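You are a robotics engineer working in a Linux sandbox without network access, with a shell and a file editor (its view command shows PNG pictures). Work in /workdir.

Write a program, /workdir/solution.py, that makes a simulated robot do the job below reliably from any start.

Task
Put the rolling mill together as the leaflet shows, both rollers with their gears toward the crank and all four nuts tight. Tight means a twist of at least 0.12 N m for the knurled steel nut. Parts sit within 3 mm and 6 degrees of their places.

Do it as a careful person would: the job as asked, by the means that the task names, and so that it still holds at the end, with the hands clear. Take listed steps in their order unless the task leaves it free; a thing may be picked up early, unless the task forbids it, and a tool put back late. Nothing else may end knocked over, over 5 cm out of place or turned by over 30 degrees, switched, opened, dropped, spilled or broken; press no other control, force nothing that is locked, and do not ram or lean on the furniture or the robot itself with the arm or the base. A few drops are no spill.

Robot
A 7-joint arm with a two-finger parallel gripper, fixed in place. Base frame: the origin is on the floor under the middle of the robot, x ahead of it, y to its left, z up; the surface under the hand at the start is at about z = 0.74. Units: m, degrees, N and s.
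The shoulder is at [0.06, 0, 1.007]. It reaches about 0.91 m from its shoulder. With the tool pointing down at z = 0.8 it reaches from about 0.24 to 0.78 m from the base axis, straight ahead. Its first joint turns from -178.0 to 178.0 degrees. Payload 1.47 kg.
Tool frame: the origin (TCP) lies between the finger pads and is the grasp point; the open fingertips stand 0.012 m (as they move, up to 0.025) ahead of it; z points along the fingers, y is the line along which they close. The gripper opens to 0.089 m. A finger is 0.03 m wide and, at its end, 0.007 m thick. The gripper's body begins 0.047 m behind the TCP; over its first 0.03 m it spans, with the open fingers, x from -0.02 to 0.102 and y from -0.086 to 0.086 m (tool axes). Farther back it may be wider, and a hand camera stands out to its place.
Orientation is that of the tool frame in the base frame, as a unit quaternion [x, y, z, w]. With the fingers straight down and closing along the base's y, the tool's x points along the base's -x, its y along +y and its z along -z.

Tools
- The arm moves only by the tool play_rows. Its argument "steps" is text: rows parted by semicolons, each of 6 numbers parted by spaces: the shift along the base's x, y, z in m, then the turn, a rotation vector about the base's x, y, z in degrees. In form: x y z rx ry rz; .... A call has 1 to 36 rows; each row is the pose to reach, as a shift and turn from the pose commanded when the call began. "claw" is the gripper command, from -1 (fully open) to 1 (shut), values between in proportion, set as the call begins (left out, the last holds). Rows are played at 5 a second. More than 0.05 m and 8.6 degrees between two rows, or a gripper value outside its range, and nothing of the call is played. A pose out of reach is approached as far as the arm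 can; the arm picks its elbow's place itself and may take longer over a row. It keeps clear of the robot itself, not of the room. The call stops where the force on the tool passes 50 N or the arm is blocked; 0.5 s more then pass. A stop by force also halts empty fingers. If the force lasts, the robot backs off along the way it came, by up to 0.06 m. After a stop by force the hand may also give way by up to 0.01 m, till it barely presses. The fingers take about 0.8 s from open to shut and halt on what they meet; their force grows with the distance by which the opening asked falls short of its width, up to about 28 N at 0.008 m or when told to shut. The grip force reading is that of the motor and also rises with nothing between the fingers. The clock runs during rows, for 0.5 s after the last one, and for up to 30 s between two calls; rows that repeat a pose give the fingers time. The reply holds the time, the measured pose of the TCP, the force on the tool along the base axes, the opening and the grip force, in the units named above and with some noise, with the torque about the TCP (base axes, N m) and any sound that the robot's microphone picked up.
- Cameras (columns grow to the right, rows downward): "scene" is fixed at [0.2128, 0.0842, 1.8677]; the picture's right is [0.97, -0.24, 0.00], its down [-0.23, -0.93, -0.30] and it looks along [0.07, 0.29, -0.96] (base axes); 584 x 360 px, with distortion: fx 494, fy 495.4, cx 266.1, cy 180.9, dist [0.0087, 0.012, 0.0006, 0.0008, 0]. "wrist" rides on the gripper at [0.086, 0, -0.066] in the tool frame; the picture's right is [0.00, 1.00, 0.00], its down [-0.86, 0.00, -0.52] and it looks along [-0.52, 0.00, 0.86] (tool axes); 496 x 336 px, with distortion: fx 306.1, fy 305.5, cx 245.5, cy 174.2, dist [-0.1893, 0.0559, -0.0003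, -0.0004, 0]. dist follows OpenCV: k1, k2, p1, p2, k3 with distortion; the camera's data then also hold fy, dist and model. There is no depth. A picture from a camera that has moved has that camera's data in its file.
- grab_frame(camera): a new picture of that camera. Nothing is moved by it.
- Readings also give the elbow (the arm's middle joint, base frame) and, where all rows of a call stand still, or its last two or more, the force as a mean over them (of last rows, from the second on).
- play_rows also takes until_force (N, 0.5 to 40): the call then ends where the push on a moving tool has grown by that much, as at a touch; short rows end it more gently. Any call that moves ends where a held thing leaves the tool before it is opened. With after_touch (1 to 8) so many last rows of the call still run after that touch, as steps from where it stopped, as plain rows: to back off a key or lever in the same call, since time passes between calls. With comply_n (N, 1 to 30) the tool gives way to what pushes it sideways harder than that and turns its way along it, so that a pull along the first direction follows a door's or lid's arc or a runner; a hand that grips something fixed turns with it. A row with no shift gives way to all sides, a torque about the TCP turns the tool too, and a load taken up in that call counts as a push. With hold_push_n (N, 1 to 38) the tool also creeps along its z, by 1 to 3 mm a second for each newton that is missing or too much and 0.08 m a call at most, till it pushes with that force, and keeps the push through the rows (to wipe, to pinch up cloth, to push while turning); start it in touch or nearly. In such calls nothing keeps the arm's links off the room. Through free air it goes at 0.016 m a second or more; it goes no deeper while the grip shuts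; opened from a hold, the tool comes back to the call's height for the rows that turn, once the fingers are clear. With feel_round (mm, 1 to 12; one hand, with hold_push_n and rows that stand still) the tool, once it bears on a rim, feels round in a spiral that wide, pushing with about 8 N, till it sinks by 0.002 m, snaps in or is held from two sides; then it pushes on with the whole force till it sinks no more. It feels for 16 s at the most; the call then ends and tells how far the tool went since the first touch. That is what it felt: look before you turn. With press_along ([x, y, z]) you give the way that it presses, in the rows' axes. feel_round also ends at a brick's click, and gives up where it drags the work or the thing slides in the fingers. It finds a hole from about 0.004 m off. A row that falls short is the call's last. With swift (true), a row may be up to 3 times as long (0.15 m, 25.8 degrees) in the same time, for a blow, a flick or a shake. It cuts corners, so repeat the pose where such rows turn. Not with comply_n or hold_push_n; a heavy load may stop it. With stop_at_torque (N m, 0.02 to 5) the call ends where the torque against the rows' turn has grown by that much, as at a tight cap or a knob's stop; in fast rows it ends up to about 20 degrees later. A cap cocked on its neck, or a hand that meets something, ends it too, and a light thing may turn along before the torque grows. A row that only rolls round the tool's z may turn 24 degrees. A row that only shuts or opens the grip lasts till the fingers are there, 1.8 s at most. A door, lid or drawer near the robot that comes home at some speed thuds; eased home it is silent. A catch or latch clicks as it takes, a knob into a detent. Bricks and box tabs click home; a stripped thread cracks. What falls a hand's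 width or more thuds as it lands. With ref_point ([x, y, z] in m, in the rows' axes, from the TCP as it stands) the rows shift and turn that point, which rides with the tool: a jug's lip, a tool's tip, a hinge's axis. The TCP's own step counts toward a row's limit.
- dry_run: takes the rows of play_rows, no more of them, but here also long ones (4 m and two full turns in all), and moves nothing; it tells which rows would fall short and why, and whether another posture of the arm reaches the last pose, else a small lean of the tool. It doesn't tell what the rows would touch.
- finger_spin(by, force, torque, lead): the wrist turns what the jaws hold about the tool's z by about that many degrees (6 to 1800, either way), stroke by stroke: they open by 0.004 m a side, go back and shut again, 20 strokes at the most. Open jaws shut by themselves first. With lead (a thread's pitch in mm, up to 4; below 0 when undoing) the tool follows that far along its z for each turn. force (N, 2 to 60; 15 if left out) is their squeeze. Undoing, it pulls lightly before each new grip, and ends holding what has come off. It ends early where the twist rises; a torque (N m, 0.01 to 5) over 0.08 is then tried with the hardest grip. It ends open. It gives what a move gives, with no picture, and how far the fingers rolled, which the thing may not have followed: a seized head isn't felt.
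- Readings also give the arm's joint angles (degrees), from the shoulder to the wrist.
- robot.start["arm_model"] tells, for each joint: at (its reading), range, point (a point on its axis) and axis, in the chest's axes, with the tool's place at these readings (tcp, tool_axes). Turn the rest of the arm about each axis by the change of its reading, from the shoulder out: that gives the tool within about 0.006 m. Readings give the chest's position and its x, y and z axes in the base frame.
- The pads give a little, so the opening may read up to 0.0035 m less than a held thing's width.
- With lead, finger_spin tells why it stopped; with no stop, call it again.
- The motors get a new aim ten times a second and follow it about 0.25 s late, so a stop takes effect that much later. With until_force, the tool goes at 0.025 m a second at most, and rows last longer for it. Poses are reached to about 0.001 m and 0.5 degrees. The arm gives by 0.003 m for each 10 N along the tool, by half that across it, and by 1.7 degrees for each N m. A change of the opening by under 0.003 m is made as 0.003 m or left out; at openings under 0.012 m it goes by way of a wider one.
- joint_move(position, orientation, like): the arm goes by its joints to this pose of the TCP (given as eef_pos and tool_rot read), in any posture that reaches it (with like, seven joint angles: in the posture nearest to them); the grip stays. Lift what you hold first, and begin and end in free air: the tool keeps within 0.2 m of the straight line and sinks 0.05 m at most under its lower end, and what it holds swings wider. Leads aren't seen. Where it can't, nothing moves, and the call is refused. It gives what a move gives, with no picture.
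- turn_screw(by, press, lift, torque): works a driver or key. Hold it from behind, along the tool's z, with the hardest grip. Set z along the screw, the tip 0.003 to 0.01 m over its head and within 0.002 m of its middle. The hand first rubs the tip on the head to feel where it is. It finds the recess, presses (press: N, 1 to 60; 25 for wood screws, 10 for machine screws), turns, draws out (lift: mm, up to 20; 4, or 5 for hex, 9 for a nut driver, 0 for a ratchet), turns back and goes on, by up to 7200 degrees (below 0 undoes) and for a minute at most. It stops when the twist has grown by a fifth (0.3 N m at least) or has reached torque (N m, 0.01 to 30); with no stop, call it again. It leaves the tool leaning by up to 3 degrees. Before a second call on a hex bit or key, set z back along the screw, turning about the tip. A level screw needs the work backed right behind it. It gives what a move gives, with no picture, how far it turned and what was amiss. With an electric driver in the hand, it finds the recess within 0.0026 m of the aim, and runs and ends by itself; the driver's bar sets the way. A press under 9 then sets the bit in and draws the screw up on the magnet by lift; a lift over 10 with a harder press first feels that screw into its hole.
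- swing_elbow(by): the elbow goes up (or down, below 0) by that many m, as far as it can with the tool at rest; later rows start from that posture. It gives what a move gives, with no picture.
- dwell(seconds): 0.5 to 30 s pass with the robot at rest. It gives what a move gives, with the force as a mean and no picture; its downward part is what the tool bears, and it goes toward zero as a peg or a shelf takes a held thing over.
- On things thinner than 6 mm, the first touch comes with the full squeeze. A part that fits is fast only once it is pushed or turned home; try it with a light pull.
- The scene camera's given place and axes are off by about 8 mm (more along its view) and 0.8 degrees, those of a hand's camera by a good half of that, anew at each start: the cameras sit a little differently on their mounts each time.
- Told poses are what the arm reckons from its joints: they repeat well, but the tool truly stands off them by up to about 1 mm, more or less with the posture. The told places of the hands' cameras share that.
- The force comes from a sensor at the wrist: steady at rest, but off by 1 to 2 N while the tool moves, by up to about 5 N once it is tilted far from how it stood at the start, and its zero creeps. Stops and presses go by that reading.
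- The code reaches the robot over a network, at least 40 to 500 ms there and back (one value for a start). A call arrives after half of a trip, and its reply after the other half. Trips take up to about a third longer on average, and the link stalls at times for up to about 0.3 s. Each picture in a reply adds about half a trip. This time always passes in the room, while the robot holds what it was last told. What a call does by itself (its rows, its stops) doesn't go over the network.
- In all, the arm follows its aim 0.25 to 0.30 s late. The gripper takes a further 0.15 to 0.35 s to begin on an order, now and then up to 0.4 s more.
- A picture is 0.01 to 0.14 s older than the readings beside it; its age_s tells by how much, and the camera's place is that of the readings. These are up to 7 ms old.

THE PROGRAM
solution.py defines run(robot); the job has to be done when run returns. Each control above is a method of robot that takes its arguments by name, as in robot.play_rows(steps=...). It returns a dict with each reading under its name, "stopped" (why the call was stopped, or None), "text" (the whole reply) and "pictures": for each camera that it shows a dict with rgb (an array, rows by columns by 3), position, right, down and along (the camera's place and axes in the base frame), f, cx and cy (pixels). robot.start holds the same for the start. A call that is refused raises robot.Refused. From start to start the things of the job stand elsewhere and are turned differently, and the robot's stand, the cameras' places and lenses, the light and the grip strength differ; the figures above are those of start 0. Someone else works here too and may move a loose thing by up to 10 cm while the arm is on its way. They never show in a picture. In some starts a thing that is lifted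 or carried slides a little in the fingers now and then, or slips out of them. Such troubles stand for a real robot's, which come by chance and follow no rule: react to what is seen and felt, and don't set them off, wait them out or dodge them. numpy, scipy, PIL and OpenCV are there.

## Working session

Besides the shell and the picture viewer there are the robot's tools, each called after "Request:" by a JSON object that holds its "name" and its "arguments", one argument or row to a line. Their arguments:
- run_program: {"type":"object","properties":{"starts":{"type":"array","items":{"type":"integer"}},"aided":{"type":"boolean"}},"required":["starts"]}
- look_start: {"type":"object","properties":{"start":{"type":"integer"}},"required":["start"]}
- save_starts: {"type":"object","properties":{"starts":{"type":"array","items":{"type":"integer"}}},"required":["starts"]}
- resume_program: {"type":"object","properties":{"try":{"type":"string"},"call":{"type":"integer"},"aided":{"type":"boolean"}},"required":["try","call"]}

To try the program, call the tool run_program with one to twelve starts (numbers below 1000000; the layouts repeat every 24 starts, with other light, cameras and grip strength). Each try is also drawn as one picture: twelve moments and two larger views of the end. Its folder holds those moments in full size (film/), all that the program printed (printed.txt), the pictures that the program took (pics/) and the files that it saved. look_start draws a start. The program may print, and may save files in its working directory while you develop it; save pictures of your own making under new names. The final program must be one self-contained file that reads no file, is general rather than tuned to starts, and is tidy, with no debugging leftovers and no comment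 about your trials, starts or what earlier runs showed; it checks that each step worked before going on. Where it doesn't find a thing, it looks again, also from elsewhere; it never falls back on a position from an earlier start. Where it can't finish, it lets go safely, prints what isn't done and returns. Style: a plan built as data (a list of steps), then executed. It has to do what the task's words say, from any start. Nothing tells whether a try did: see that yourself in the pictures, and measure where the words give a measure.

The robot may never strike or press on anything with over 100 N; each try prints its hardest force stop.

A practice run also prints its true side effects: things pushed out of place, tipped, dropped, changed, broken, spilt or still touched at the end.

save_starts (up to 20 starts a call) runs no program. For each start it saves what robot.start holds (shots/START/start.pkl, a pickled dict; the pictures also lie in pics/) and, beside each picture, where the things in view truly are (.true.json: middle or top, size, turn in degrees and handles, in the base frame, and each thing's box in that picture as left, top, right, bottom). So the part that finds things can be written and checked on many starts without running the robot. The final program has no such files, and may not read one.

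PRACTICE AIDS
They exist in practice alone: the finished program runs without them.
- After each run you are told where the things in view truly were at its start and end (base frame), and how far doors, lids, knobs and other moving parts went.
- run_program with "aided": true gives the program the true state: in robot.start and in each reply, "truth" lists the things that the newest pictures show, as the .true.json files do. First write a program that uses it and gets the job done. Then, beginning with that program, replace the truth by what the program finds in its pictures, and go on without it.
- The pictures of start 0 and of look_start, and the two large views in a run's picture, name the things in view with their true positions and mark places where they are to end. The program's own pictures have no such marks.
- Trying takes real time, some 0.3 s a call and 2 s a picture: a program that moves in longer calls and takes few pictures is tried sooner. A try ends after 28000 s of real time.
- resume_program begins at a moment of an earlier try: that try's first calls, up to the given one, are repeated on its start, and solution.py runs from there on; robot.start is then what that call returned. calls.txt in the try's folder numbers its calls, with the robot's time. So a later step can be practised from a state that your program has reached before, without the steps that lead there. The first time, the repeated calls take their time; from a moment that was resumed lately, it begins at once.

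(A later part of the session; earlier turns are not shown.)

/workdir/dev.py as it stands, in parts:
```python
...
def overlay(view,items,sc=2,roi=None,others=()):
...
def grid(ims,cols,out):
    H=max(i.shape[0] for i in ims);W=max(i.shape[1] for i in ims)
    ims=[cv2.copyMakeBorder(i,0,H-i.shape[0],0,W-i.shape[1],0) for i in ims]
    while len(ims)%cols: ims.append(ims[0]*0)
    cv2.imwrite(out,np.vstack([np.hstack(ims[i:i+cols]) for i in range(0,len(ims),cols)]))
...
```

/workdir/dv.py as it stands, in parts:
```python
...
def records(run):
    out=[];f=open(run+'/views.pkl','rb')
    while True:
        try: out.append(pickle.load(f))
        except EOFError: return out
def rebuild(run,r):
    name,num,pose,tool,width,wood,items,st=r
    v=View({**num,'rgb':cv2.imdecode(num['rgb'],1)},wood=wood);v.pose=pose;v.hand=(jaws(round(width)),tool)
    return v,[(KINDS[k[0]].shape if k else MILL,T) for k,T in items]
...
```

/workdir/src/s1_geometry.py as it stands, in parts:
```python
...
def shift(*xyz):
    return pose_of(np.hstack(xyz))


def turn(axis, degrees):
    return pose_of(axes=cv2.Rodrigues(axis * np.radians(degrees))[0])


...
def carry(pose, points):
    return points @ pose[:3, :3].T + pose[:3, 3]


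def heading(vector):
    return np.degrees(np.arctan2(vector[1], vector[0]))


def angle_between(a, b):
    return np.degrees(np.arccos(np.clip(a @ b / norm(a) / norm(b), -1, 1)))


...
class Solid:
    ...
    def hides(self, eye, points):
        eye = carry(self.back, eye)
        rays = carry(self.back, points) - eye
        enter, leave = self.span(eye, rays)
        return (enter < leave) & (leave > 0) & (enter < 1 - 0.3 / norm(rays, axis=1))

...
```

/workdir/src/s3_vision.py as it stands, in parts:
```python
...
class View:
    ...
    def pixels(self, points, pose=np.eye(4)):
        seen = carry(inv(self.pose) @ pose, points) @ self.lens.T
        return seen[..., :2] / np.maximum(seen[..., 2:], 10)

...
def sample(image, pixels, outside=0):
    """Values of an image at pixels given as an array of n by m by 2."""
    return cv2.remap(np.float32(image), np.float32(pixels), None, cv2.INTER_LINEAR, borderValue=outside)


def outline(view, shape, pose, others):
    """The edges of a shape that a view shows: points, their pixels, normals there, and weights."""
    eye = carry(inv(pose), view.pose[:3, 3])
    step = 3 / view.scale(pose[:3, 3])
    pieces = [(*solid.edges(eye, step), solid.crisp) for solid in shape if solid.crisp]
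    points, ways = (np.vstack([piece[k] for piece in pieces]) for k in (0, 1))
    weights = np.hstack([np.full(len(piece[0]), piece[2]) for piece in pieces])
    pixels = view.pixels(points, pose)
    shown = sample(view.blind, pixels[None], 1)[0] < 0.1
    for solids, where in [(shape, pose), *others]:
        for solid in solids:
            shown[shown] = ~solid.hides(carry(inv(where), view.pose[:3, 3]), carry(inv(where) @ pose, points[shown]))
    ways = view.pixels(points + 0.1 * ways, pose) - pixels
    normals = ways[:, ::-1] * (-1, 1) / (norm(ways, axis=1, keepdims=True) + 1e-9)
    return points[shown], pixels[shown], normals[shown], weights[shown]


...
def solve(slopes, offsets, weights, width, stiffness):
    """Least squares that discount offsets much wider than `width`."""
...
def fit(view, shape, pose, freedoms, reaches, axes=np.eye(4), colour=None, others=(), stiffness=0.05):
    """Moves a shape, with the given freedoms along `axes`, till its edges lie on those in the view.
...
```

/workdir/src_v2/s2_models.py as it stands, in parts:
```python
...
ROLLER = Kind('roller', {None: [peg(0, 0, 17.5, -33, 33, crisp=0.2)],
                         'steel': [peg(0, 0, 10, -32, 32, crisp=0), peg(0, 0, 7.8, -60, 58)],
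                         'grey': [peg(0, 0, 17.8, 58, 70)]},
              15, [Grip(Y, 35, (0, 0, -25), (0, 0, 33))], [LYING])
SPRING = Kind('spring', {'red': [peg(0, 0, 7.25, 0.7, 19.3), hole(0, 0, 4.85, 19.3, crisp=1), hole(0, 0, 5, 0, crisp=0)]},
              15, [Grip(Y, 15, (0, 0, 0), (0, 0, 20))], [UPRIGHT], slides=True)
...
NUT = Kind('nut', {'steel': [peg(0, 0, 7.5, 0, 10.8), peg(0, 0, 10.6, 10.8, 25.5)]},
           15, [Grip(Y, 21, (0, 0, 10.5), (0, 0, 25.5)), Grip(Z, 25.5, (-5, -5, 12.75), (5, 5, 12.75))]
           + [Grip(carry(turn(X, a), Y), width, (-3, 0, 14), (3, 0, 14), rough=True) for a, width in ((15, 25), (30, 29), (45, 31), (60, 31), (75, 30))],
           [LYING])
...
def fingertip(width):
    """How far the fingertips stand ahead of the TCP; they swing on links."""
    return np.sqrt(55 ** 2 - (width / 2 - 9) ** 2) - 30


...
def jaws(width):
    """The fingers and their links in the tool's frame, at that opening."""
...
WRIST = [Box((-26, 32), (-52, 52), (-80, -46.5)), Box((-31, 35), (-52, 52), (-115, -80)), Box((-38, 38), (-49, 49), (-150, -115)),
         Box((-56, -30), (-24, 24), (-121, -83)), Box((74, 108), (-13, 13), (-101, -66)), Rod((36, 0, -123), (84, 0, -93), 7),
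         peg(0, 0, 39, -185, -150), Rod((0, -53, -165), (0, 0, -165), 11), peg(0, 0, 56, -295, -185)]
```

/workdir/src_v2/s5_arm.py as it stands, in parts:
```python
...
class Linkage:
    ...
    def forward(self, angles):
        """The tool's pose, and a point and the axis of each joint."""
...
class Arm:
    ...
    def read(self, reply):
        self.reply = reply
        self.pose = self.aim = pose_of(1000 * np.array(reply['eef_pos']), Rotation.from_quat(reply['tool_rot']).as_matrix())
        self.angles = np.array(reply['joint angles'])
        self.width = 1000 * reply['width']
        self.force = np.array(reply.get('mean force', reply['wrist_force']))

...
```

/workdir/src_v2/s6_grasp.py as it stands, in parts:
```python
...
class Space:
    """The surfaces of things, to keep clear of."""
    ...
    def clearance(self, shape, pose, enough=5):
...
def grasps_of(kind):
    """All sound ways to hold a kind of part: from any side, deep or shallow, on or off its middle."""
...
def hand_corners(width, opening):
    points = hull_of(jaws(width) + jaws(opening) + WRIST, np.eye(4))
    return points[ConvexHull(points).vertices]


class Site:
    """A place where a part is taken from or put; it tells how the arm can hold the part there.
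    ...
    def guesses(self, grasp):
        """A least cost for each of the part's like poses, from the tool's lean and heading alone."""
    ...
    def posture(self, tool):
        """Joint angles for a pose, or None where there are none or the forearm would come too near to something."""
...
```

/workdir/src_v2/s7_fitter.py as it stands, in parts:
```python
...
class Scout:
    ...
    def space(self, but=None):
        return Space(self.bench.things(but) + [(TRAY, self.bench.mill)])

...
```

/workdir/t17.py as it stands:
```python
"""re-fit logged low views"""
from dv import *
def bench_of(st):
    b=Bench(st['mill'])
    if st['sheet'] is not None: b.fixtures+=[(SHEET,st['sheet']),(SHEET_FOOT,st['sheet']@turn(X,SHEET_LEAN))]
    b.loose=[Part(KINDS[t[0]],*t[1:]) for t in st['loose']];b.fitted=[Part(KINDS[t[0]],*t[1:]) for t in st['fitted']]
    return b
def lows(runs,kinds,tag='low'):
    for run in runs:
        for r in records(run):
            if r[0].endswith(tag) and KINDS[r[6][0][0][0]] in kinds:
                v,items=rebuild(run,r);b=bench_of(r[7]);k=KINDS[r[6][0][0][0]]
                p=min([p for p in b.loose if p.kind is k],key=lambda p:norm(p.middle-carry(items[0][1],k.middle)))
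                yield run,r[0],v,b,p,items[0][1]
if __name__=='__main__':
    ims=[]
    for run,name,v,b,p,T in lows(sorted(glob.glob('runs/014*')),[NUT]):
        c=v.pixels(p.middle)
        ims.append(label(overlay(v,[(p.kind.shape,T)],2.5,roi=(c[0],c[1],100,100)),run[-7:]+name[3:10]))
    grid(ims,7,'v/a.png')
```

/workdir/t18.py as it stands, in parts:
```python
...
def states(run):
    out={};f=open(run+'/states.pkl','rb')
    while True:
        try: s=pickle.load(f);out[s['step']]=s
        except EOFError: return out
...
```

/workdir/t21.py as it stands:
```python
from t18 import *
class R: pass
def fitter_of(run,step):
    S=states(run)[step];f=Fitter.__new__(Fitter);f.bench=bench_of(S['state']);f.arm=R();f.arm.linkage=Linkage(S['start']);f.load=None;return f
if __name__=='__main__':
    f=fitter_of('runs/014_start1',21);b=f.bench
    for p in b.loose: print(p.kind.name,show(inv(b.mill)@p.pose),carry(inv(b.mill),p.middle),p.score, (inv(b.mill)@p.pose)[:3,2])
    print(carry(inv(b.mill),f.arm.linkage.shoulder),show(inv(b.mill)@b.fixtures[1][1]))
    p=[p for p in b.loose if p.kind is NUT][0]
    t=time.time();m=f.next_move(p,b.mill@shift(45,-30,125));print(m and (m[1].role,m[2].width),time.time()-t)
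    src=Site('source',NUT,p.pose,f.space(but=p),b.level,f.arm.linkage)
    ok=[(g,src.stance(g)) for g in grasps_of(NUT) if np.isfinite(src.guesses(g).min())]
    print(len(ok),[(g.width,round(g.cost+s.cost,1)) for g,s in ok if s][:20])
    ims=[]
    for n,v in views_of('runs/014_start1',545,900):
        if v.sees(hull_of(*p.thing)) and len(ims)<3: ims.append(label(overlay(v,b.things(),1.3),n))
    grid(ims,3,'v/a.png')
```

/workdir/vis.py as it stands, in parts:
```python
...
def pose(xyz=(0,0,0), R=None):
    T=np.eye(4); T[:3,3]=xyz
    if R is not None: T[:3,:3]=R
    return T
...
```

View /workdir/v/a.png

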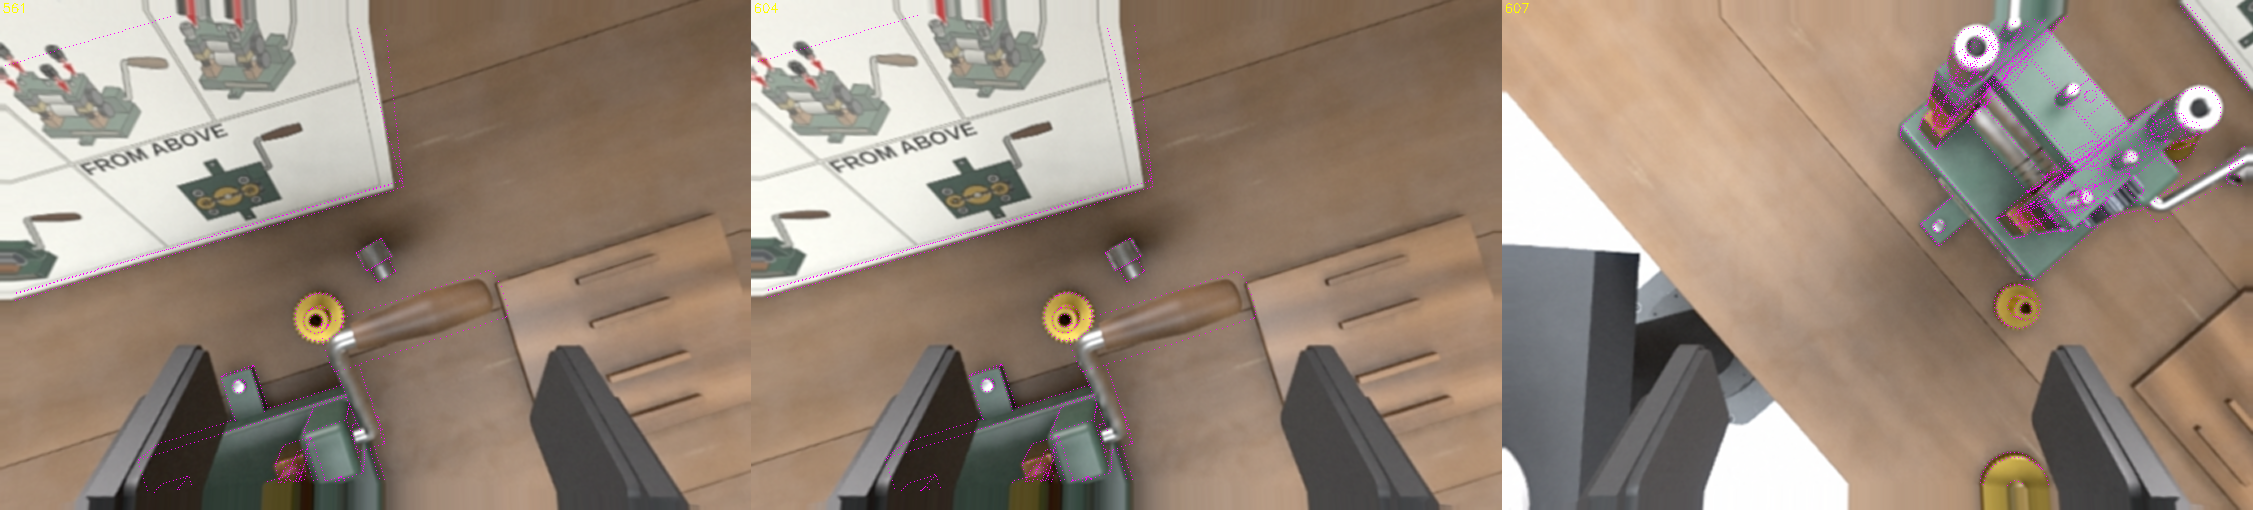

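```bash
cd /workdir && cat > t22.py <<'E'
from t21 import *
import collections
f=fitter_of('runs/014_start1',21);b=f.bench
p=[p for p in b.loose if p.kind is NUT][0]
sp=f.space(but=p)
src=Site('source',NUT,p.pose,sp,b.level,f.arm.linkage)
C=collections.Counter();rows=[]
for g in grasps_of(NUT):
    gs=src.guesses(g)
    for k in np.where(np.isfinite(gs))[0]:
        tool=src.poses[k]@g.tool
        room=sp.clearance(g.hand,tool)
        if room<.8: C['room']+=1;continue
        a=f.arm.linkage.solve(tool)
        why='ik' if a is None else 'forearm' if src.posture(tool) is None else 'way'
        C[why]+=1
        tm=inv(b.mill)@tool
        rows.append((why,g.width,round(room,1),round(angle_between(-tm[:3,2],Z)),round(heading(-tm[:3,2])),tm[:3,0].round(2),a))
print(C)
for w in('ik','forearm','way'):
    r=[x for x in rows if x[0]==w]
    for x in r[::max(1,len(r)//8)]: print(x)
E
OMP_NUM_THREADS=1 python t22.py
```

```text
Counter({'room': 8276, 'ik': 214, 'way': 2})
('ik', 21, np.float64(2.5), 0, -77, array([ 0.22, -0.98, -0.  ]), None)
('ik', 25.5, np.float64(3.5), 60, 13, array([-0.49, -0.11,  0.87]), None)
('ik', 25.5, np.float64(3.7), 60, 13, array([-0.49, -0.11,  0.87]), None)
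('ik', 25.5, 5, 60, 13, array([-0.49, -0.11,  0.87]), None)
('ik', 25.5, np.float64(3.5), 60, 13, array([-0.49, -0.11,  0.87]), None)
('ik', 25.5, np.float64(3.7), 60, 13, array([-0.49, -0.11,  0.87]), None)
('ik', 25.5, np.float64(4.1), 60, 13, array([-0.49, -0.11,  0.87]), None)
('ik', 25.5, np.float64(3.5), 60, 13, array([-0.49, -0.11,  0.87]), None)
('ik', 30, 5, 61, -4, array([-0.49, -0.11,  0.87]), None)
('way', 31, np.float64(2.2), 44, 171, array([-0.68,  0.29, -0.68]), array([ 40.25,  65.62,   0.  ,  54.96, -46.75,  70.79, -54.64]))
('way', 31, np.float64(2.2), 44, 171, array([-0.68,  0.29, -0.68]), array([ 40.25,  65.62,   0.  ,  54.96, -46.75,  70.79, -54.64]))
```

```bash
cd /workdir && cat > t23.py <<'E'
from t21 import *
f=fitter_of('runs/014_start1',21);b=f.bench;L=f.arm.linkage
print(L.limits.T, states('runs/014_start1')[21]['start']['arm_model']['range'])
p=[p for p in b.loose if p.kind is NUT][0]
sp=f.space(but=p)
L.limits[3,0]=0
for j4 in (20,25,30,35,43,50):
    pts=L.forward(np.array([0,60,0,j4,0,60,0]))[1];print(j4,norm(pts[5]-pts[1]))
rng=np.random.default_rng(0);rows=[];t=time.time()
c=carry(p.pose,np.array([0,0,15.]));W=29;hand=WRIST+jaws(W+5)
while time.time()-t<60:
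    R_=turn(Z,rng.uniform(0,360))@turn(Y,rng.uniform(-70,70))@turn(X,180+rng.uniform(-25,25))
    tool=shift(c)@R_@shift(rng.uniform(-12,12),0,rng.uniform(2,12)-fingertip(W))
    if carry(tool,hand_corners(21,W+5))[:,2].min()<b.level+1.4: continue
    room=sp.clearance(hand,tool)
    if room<1: continue
    a=L.solve(tool)
    if a is None: continue
    tm=inv(b.mill)@tool
    rows.append((round(room,1),round(angle_between(-tm[:3,2],Z)),round(heading(-tm[:3,2])),round(heading(tm[:3,0])),round(tm[2,1],2),round(angle_between(tool[:3,1],p.pose[:3,2])),a.round()))
print(len(rows))
rows.sort(key=lambda r:-r[0])
for r in rows[:400:16]: print(*r)
E
OMP_NUM_THREADS=1 python t23.py; grep -h -o "out of reach.\{0,80\}" runs/*/log.txt | sort | uniq -c | head -5
```

```text
[[-168. -109. -168.   43. -168.   12. -168.]
 [ 168.  111.  168.  160.  168.  171.  168.]] [[-175.0, 175.0], [-116.0, 118.0], [-175.0, 175.0], [-3.0, 181.0], [-175.0, 175.0], [-95.0, 178.0], [-175.0, 175.0]]
20 648.6569900077158
25 648.7570807081631
30 647.6306610666641
35 645.2799194354728
43 638.9844332348625
50 630.9392956214672
325
5 65 -55 128 0.02 67 [  12.   54.    0.   86.   89.   57. -136.]
4.5 67 -60 136 0.11 71 [  13.   52.    0.   91.   98.   55. -146.]
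4.2 65 -59 123 0.01 71 [  14.   53.    0.   88.   95.   53. -138.]
3.9 67 -55 132 0.04 66 [  12.   55.    0.   86.   91.   59. -139.]
3.6 62 -59 107 -0.11 75 [  14.   52.    0.   89.   91.   51. -127.]
3.5 60 179 -10 -0.06 163 [ 44.  67.   0.  60. -65.  73. 127.]
3.3 49 166 -29 -0.13 146 [ 43.  78.   0.  34. -48.  84. 124.]
3.0 54 169 -23 -0.1 151 [ 44.  76.   0.  40. -54.  83. 124.]
2.7 64 -30 146 -0.02 44 [   9.   74.    0.   49.   65.   80. -121.]
2.6 69 -65 107 -0.05 78 [  14.   51.    0.   93.  105.   53. -140.]
2.5 10 162 -79 -0.16 89 [ 31.  68.   0.  44. -11.  70. 159.]
2.3 63 -42 137 -0.01 55 [  10.   62.    0.   71.   74.   67. -128.]
2.1 67 -176 17 0.08 172 [ 45.  66.   0.  66. -75.  73. 124.]
2.0 63 -49 127 -0.03 63 [  12.   57.    0.   80.   81.   60. -129.]
1.9 64 -62 120 0.01 74 [  15.   51.    0.   91.   98.   50. -138.]
1.7 64 -178 8 0.04 170 [ 45.  67.   0.  63. -71.  73. 124.]
1.6 64 -63 111 -0.04 77 [  15.   50.    0.   92.   99.   50. -136.]
1.4 66 -39 133 -0.06 53 [   9.   66.    0.   65.   74.   72. -125.]
1.3 65 -170 -4 -0.09 172 [ 44.  60.   0.  76. -79.  65. 137.]
1.1 41 171 156 0.13 31 [ 40.  66.   0.  54. -44.  71. -56.]
1.0 66 -53 121 -0.04 67 [  12.   56.    0.   84.   88.   60. -133.]
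```

```bash
cd /workdir && python - <<'E'
p='src/s3_vision.py';s=open(p).read()
old=s[s.index("    pixels = view.pixels(points, pose)\n    shown = sample"):s.index("    ways = view.pixels(points + 0.1 * ways")]
s=s.replace(old,"    pixels, shown = view.pixels(points, pose), visible(view, carry(pose, points), [(shape, pose), *others])\n")
s=s.replace('''def outline(view''','''def visible(view, points, things):
    """Which of the points lie in the picture with none of the things before them."""
    shown = sample(view.blind, view.pixels(points)[None], 1)[0] < 0.1
    for shape, pose in things:
        eye, local = carry(inv(pose), view.pose[:3, 3]), carry(inv(pose), points)
        for solid in shape:
            shown[shown] = ~solid.hides(eye, local[shown])
    return shown


def outline(view''')
open(p,'w').write(s)
E
cat > t24.py <<'E'
from t18 import *
import collections
def tint(view,part,others):
    k=part.kind;pts=carry(part.pose,np.vstack([s.cloud for s in k.patches[k.colour]]))
    if k is ROLLER: pts=carry(part.pose,k.patches['grey'][0].cloud);c='grey'
    else: c=k.colour
    sh=visible(view,pts,[part.thing]+others)
    return (sample(view.colours[c],view.pixels(pts[sh])[None]).mean() if sh.sum() else 0),sh.mean()
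res=collections.defaultdict(list)
for run in ['runs/012_start0']+sorted(glob.glob('runs/014*'))[:3]:
    R_=records(run)
    for i,r in enumerate(R_):
        if r[0].endswith('done'):
            b=bench_of(r[7]);p=b.fitted[-1]
            for tag,rr in(('full',r),('empty',R_[i-1])):
                v,items=rebuild(run,rr)
                oth=[v.hand]+b.fixtures[:1]+[q.thing for q in b.fitted[:-1]]+([items[0]] if tag=='empty' else [])
                T,sh=fit(v,p.kind.shape,p.pose,'z',(3,2,1.5),others=oth)
                t,vis=tint(v,p,oth)
                res[p.kind.name,tag].append('%.2f/%.2f/%+.1f(%d)'%(sh,t,T[2,3]-p.pose[2,3],vis*100))
for k,v in res.items(): print(k,' '.join(v[:12]))
E
python t24.py
```

```text
('tall bearing', 'full') 0.81/0.38/+0.1(21) 0.86/0.34/+0.3(21) 0.89/0.43/-1.2(21) 0.79/0.43/-0.1(21) 0.67/0.40/+1.8(21) 0.76/0.45/+0.4(21) 0.72/0.34/+0.6(21) 0.77/0.37/-0.4(21)
('tall bearing', 'empty') 0.09/0.00/+4.5(15) 0.10/0.00/+3.5(14) 0.11/0.00/-3.1(15) 0.19/0.00/-4.6(15) 0.12/0.00/-5.5(16) 0.13/0.00/-5.6(15) 0.10/0.00/-4.4(16) 0.19/0.00/-1.4(16)
('roller', 'full') 0.33/0.95/-2.9(28) 0.41/0.93/-2.1(54) 0.51/0.75/-3.5(54) 0.44/0.99/+0.2(27) 0.54/0.98/-2.7(54) 0.56/0.94/-1.0(54) 0.55/0.87/-1.5(54) 0.47/0.94/-1.0(54)
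('roller', 'empty') 0.00/0.00/-1.5(0) 0.19/0.79/+0.2(54) 0.10/0.49/-0.9(54) 0.37/0.00/-3.6(0) 0.00/0.44/-0.1(40) 0.21/0.81/-5.2(54) 0.13/0.08/+5.3(54) 0.34/0.78/-6.2(54)
('spring', 'full') 0.55/0.53/-1.6(42) 0.82/0.53/-1.7(42) 0.74/0.54/-2.3(41) 0.86/0.61/+1.1(44) 0.77/0.68/+0.4(41) 0.87/0.52/+0.6(41) 0.87/0.56/+1.0(41) 0.82/0.60/+0.7(42) 0.74/0.64/-0.2(42) 0.89/0.62/-1.0(41) 0.82/0.59/+2.4(41) 0.80/0.59/+1.6(40)
('spring', 'empty') 0.10/0.00/+0.5(42) 0.17/0.00/-0.2(42) 0.17/0.00/-0.9(41) 0.20/0.00/-0.1(44) 0.19/0.00/-0.9(41) 0.11/0.00/+0.4(41) 0.24/0.00/-2.8(41) 0.15/0.00/-0.6(42) 0.16/0.00/-0.9(42) 0.23/0.00/-1.5(41) 0.19/0.00/+2.6(41) 0.18/0.00/-1.8(40)
('low bearing', 'full') 0.82/0.80/-1.0(29) 0.76/0.85/+0.1(30) 0.82/0.82/-0.7(29) 0.80/0.84/-1.0(29) 0.64/0.79/-0.1(29) 0.72/0.83/-0.9(29) 0.84/0.82/-1.4(29) 0.77/0.84/-1.3(29)
('low bearing', 'empty') 0.22/0.17/+1.9(15) 0.15/0.00/-6.0(9) 0.22/0.23/+0.5(16) 0.30/0.17/+0.3(16) 0.26/0.12/+1.8(16) 0.29/0.13/+1.5(16) 0.31/0.07/+2.7(16) 0.39/0.01/+2.4(17)
('bearing cap', 'full') 0.56/0.92/-1.2(30) 0.59/0.91/-1.1(30) 0.60/0.91/-1.3(30) 0.57/0.88/-0.5(30) 0.77/0.86/-0.3(30) 0.72/0.88/-0.1(30) 0.74/0.89/+0.0(29) 0.71/0.90/-0.8(30)
('bearing cap', 'empty') 0.38/0.02/-2.8(13) 0.55/0.08/-2.5(14) 0.41/0.10/-2.2(14) 0.39/0.07/-4.6(15) 0.38/0.12/-3.8(14) 0.38/0.09/-3.6(13) 0.34/0.17/+0.6(23) 0.38/0.12/-0.7(14)
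('bridge', 'full') 0.66/0.88/+1.1(40) 0.55/0.86/+0.9(40) 0.60/0.87/+0.9(40) 0.65/0.91/+0.5(40)
('bridge', 'empty') 0.48/0.00/-5.2(12) 0.35/0.14/-2.1(14) 0.14/0.10/+3.1(13) 0.35/0.09/-3.6(14)
('nut', 'full') 0.42/0.71/+0.6(36) 0.73/0.55/+0.1(48) 0.50/0.45/+0.4(50) 0.56/0.67/+0.9(50) 0.00/0.00/+0.0(0) 0.51/0.96/-6.5(21) 0.73/0.59/+0.6(50) 0.00/0.00/+0.0(0) 0.44/0.76/-0.5(35) 0.71/0.29/+0.8(48) 0.71/0.60/+0.6(47) 0.34/0.67/+0.5(51)
('nut', 'empty') 0.16/0.09/-0.1(25) 0.28/0.19/-0.5(48) 0.19/0.18/-0.1(50) 0.10/0.64/-0.4(50) 0.00/0.00/+0.0(0) 0.00/0.00/+0.0(0) 0.11/0.67/-0.5(50) 0.00/0.00/+0.0(0) 0.21/0.13/-4.3(23) 0.10/0.51/-0.4(48) 0.14/0.63/-0.3(47) 0.20/0.39/+0.2(51)
('small gear', 'full') 0.48/0.92/+0.5(40) 0.40/0.96/-0.2(43) 0.58/0.90/+0.3(35) 0.67/0.94/+4.7(38) 0.64/0.95/+0.3(39) 0.64/0.95/+0.1(39)
('small gear', 'empty') 0.24/0.02/+0.8(37) 0.18/0.01/+0.4(25) 0.22/0.00/+0.1(35) 0.00/0.00/+0.0(0) 0.28/0.00/-0.8(34) 0.18/0.03/+0.1(35)
('large gear', 'full') 0.56/0.94/+1.8(38) 0.52/0.95/+0.0(39) 0.56/0.93/+1.2(39)
('large gear', 'empty') 0.28/0.09/-0.1(27) 0.18/0.13/+0.1(28) 0.12/0.14/+0.4(29)
```

```bash
cd /workdir && cat > t25.py <<'E'
from t18 import *
run='runs/014_start3'
ims=[]
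for r in records(run):
    if r[0] in('dbg_07_023_low','dbg_07_024_grip'):
        v,items=rebuild(run,r);b=bench_of(r[7]);tool=r[3]
        near=[p for p in b.loose if norm(p.middle-items[0][1][:3,3])<80 and p.kind is not SPRING]
        if 'grip' in r[0]:
            print('tip height',tool[2,3]-fingertip(15)-b.level)
            for p in near: print(p.kind.name,[Space([p.thing]).clearance(jaws(w),tool) for w in(23,19.5,15)])
        ims.append(overlay(v,[p.thing for p in near]+[v.hand],4,roi=(290,250,220,220),others=[]))
grid(ims,2,'v/a.png')
E
python t25.py; grep -n "" runs/014_start3/calls.txt | sed -n 192,208p | cut -c1-250
```

```text
tip height 10.182981767689284
bearing cap [np.float64(3.591229646717938), 5, 5]
low bearing [np.float64(4.353345138406644), 5, 5]
192:192 371.6 s joint_move
193:193 371.7 s grab_frame
194:194 385.3 s play_rows
195:195 386.9 s joint_move
196:196 388.5 s joint_move
197:197 393.8 s play_rows
198:198 393.9 s grab_frame
199:199 396.9 s play_rows
200:200 399.1 s play_rows
201:201 400.4 s play_rows
202:202 403.2 s play_rows
203:203 404.9 s play_rows
204:204 405.8 s joint_move
205:205 407.4 s joint_move
206:206 408.9 s joint_move
207:207 409.9 s joint_move
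208:208 409.9 s grab_frame
```

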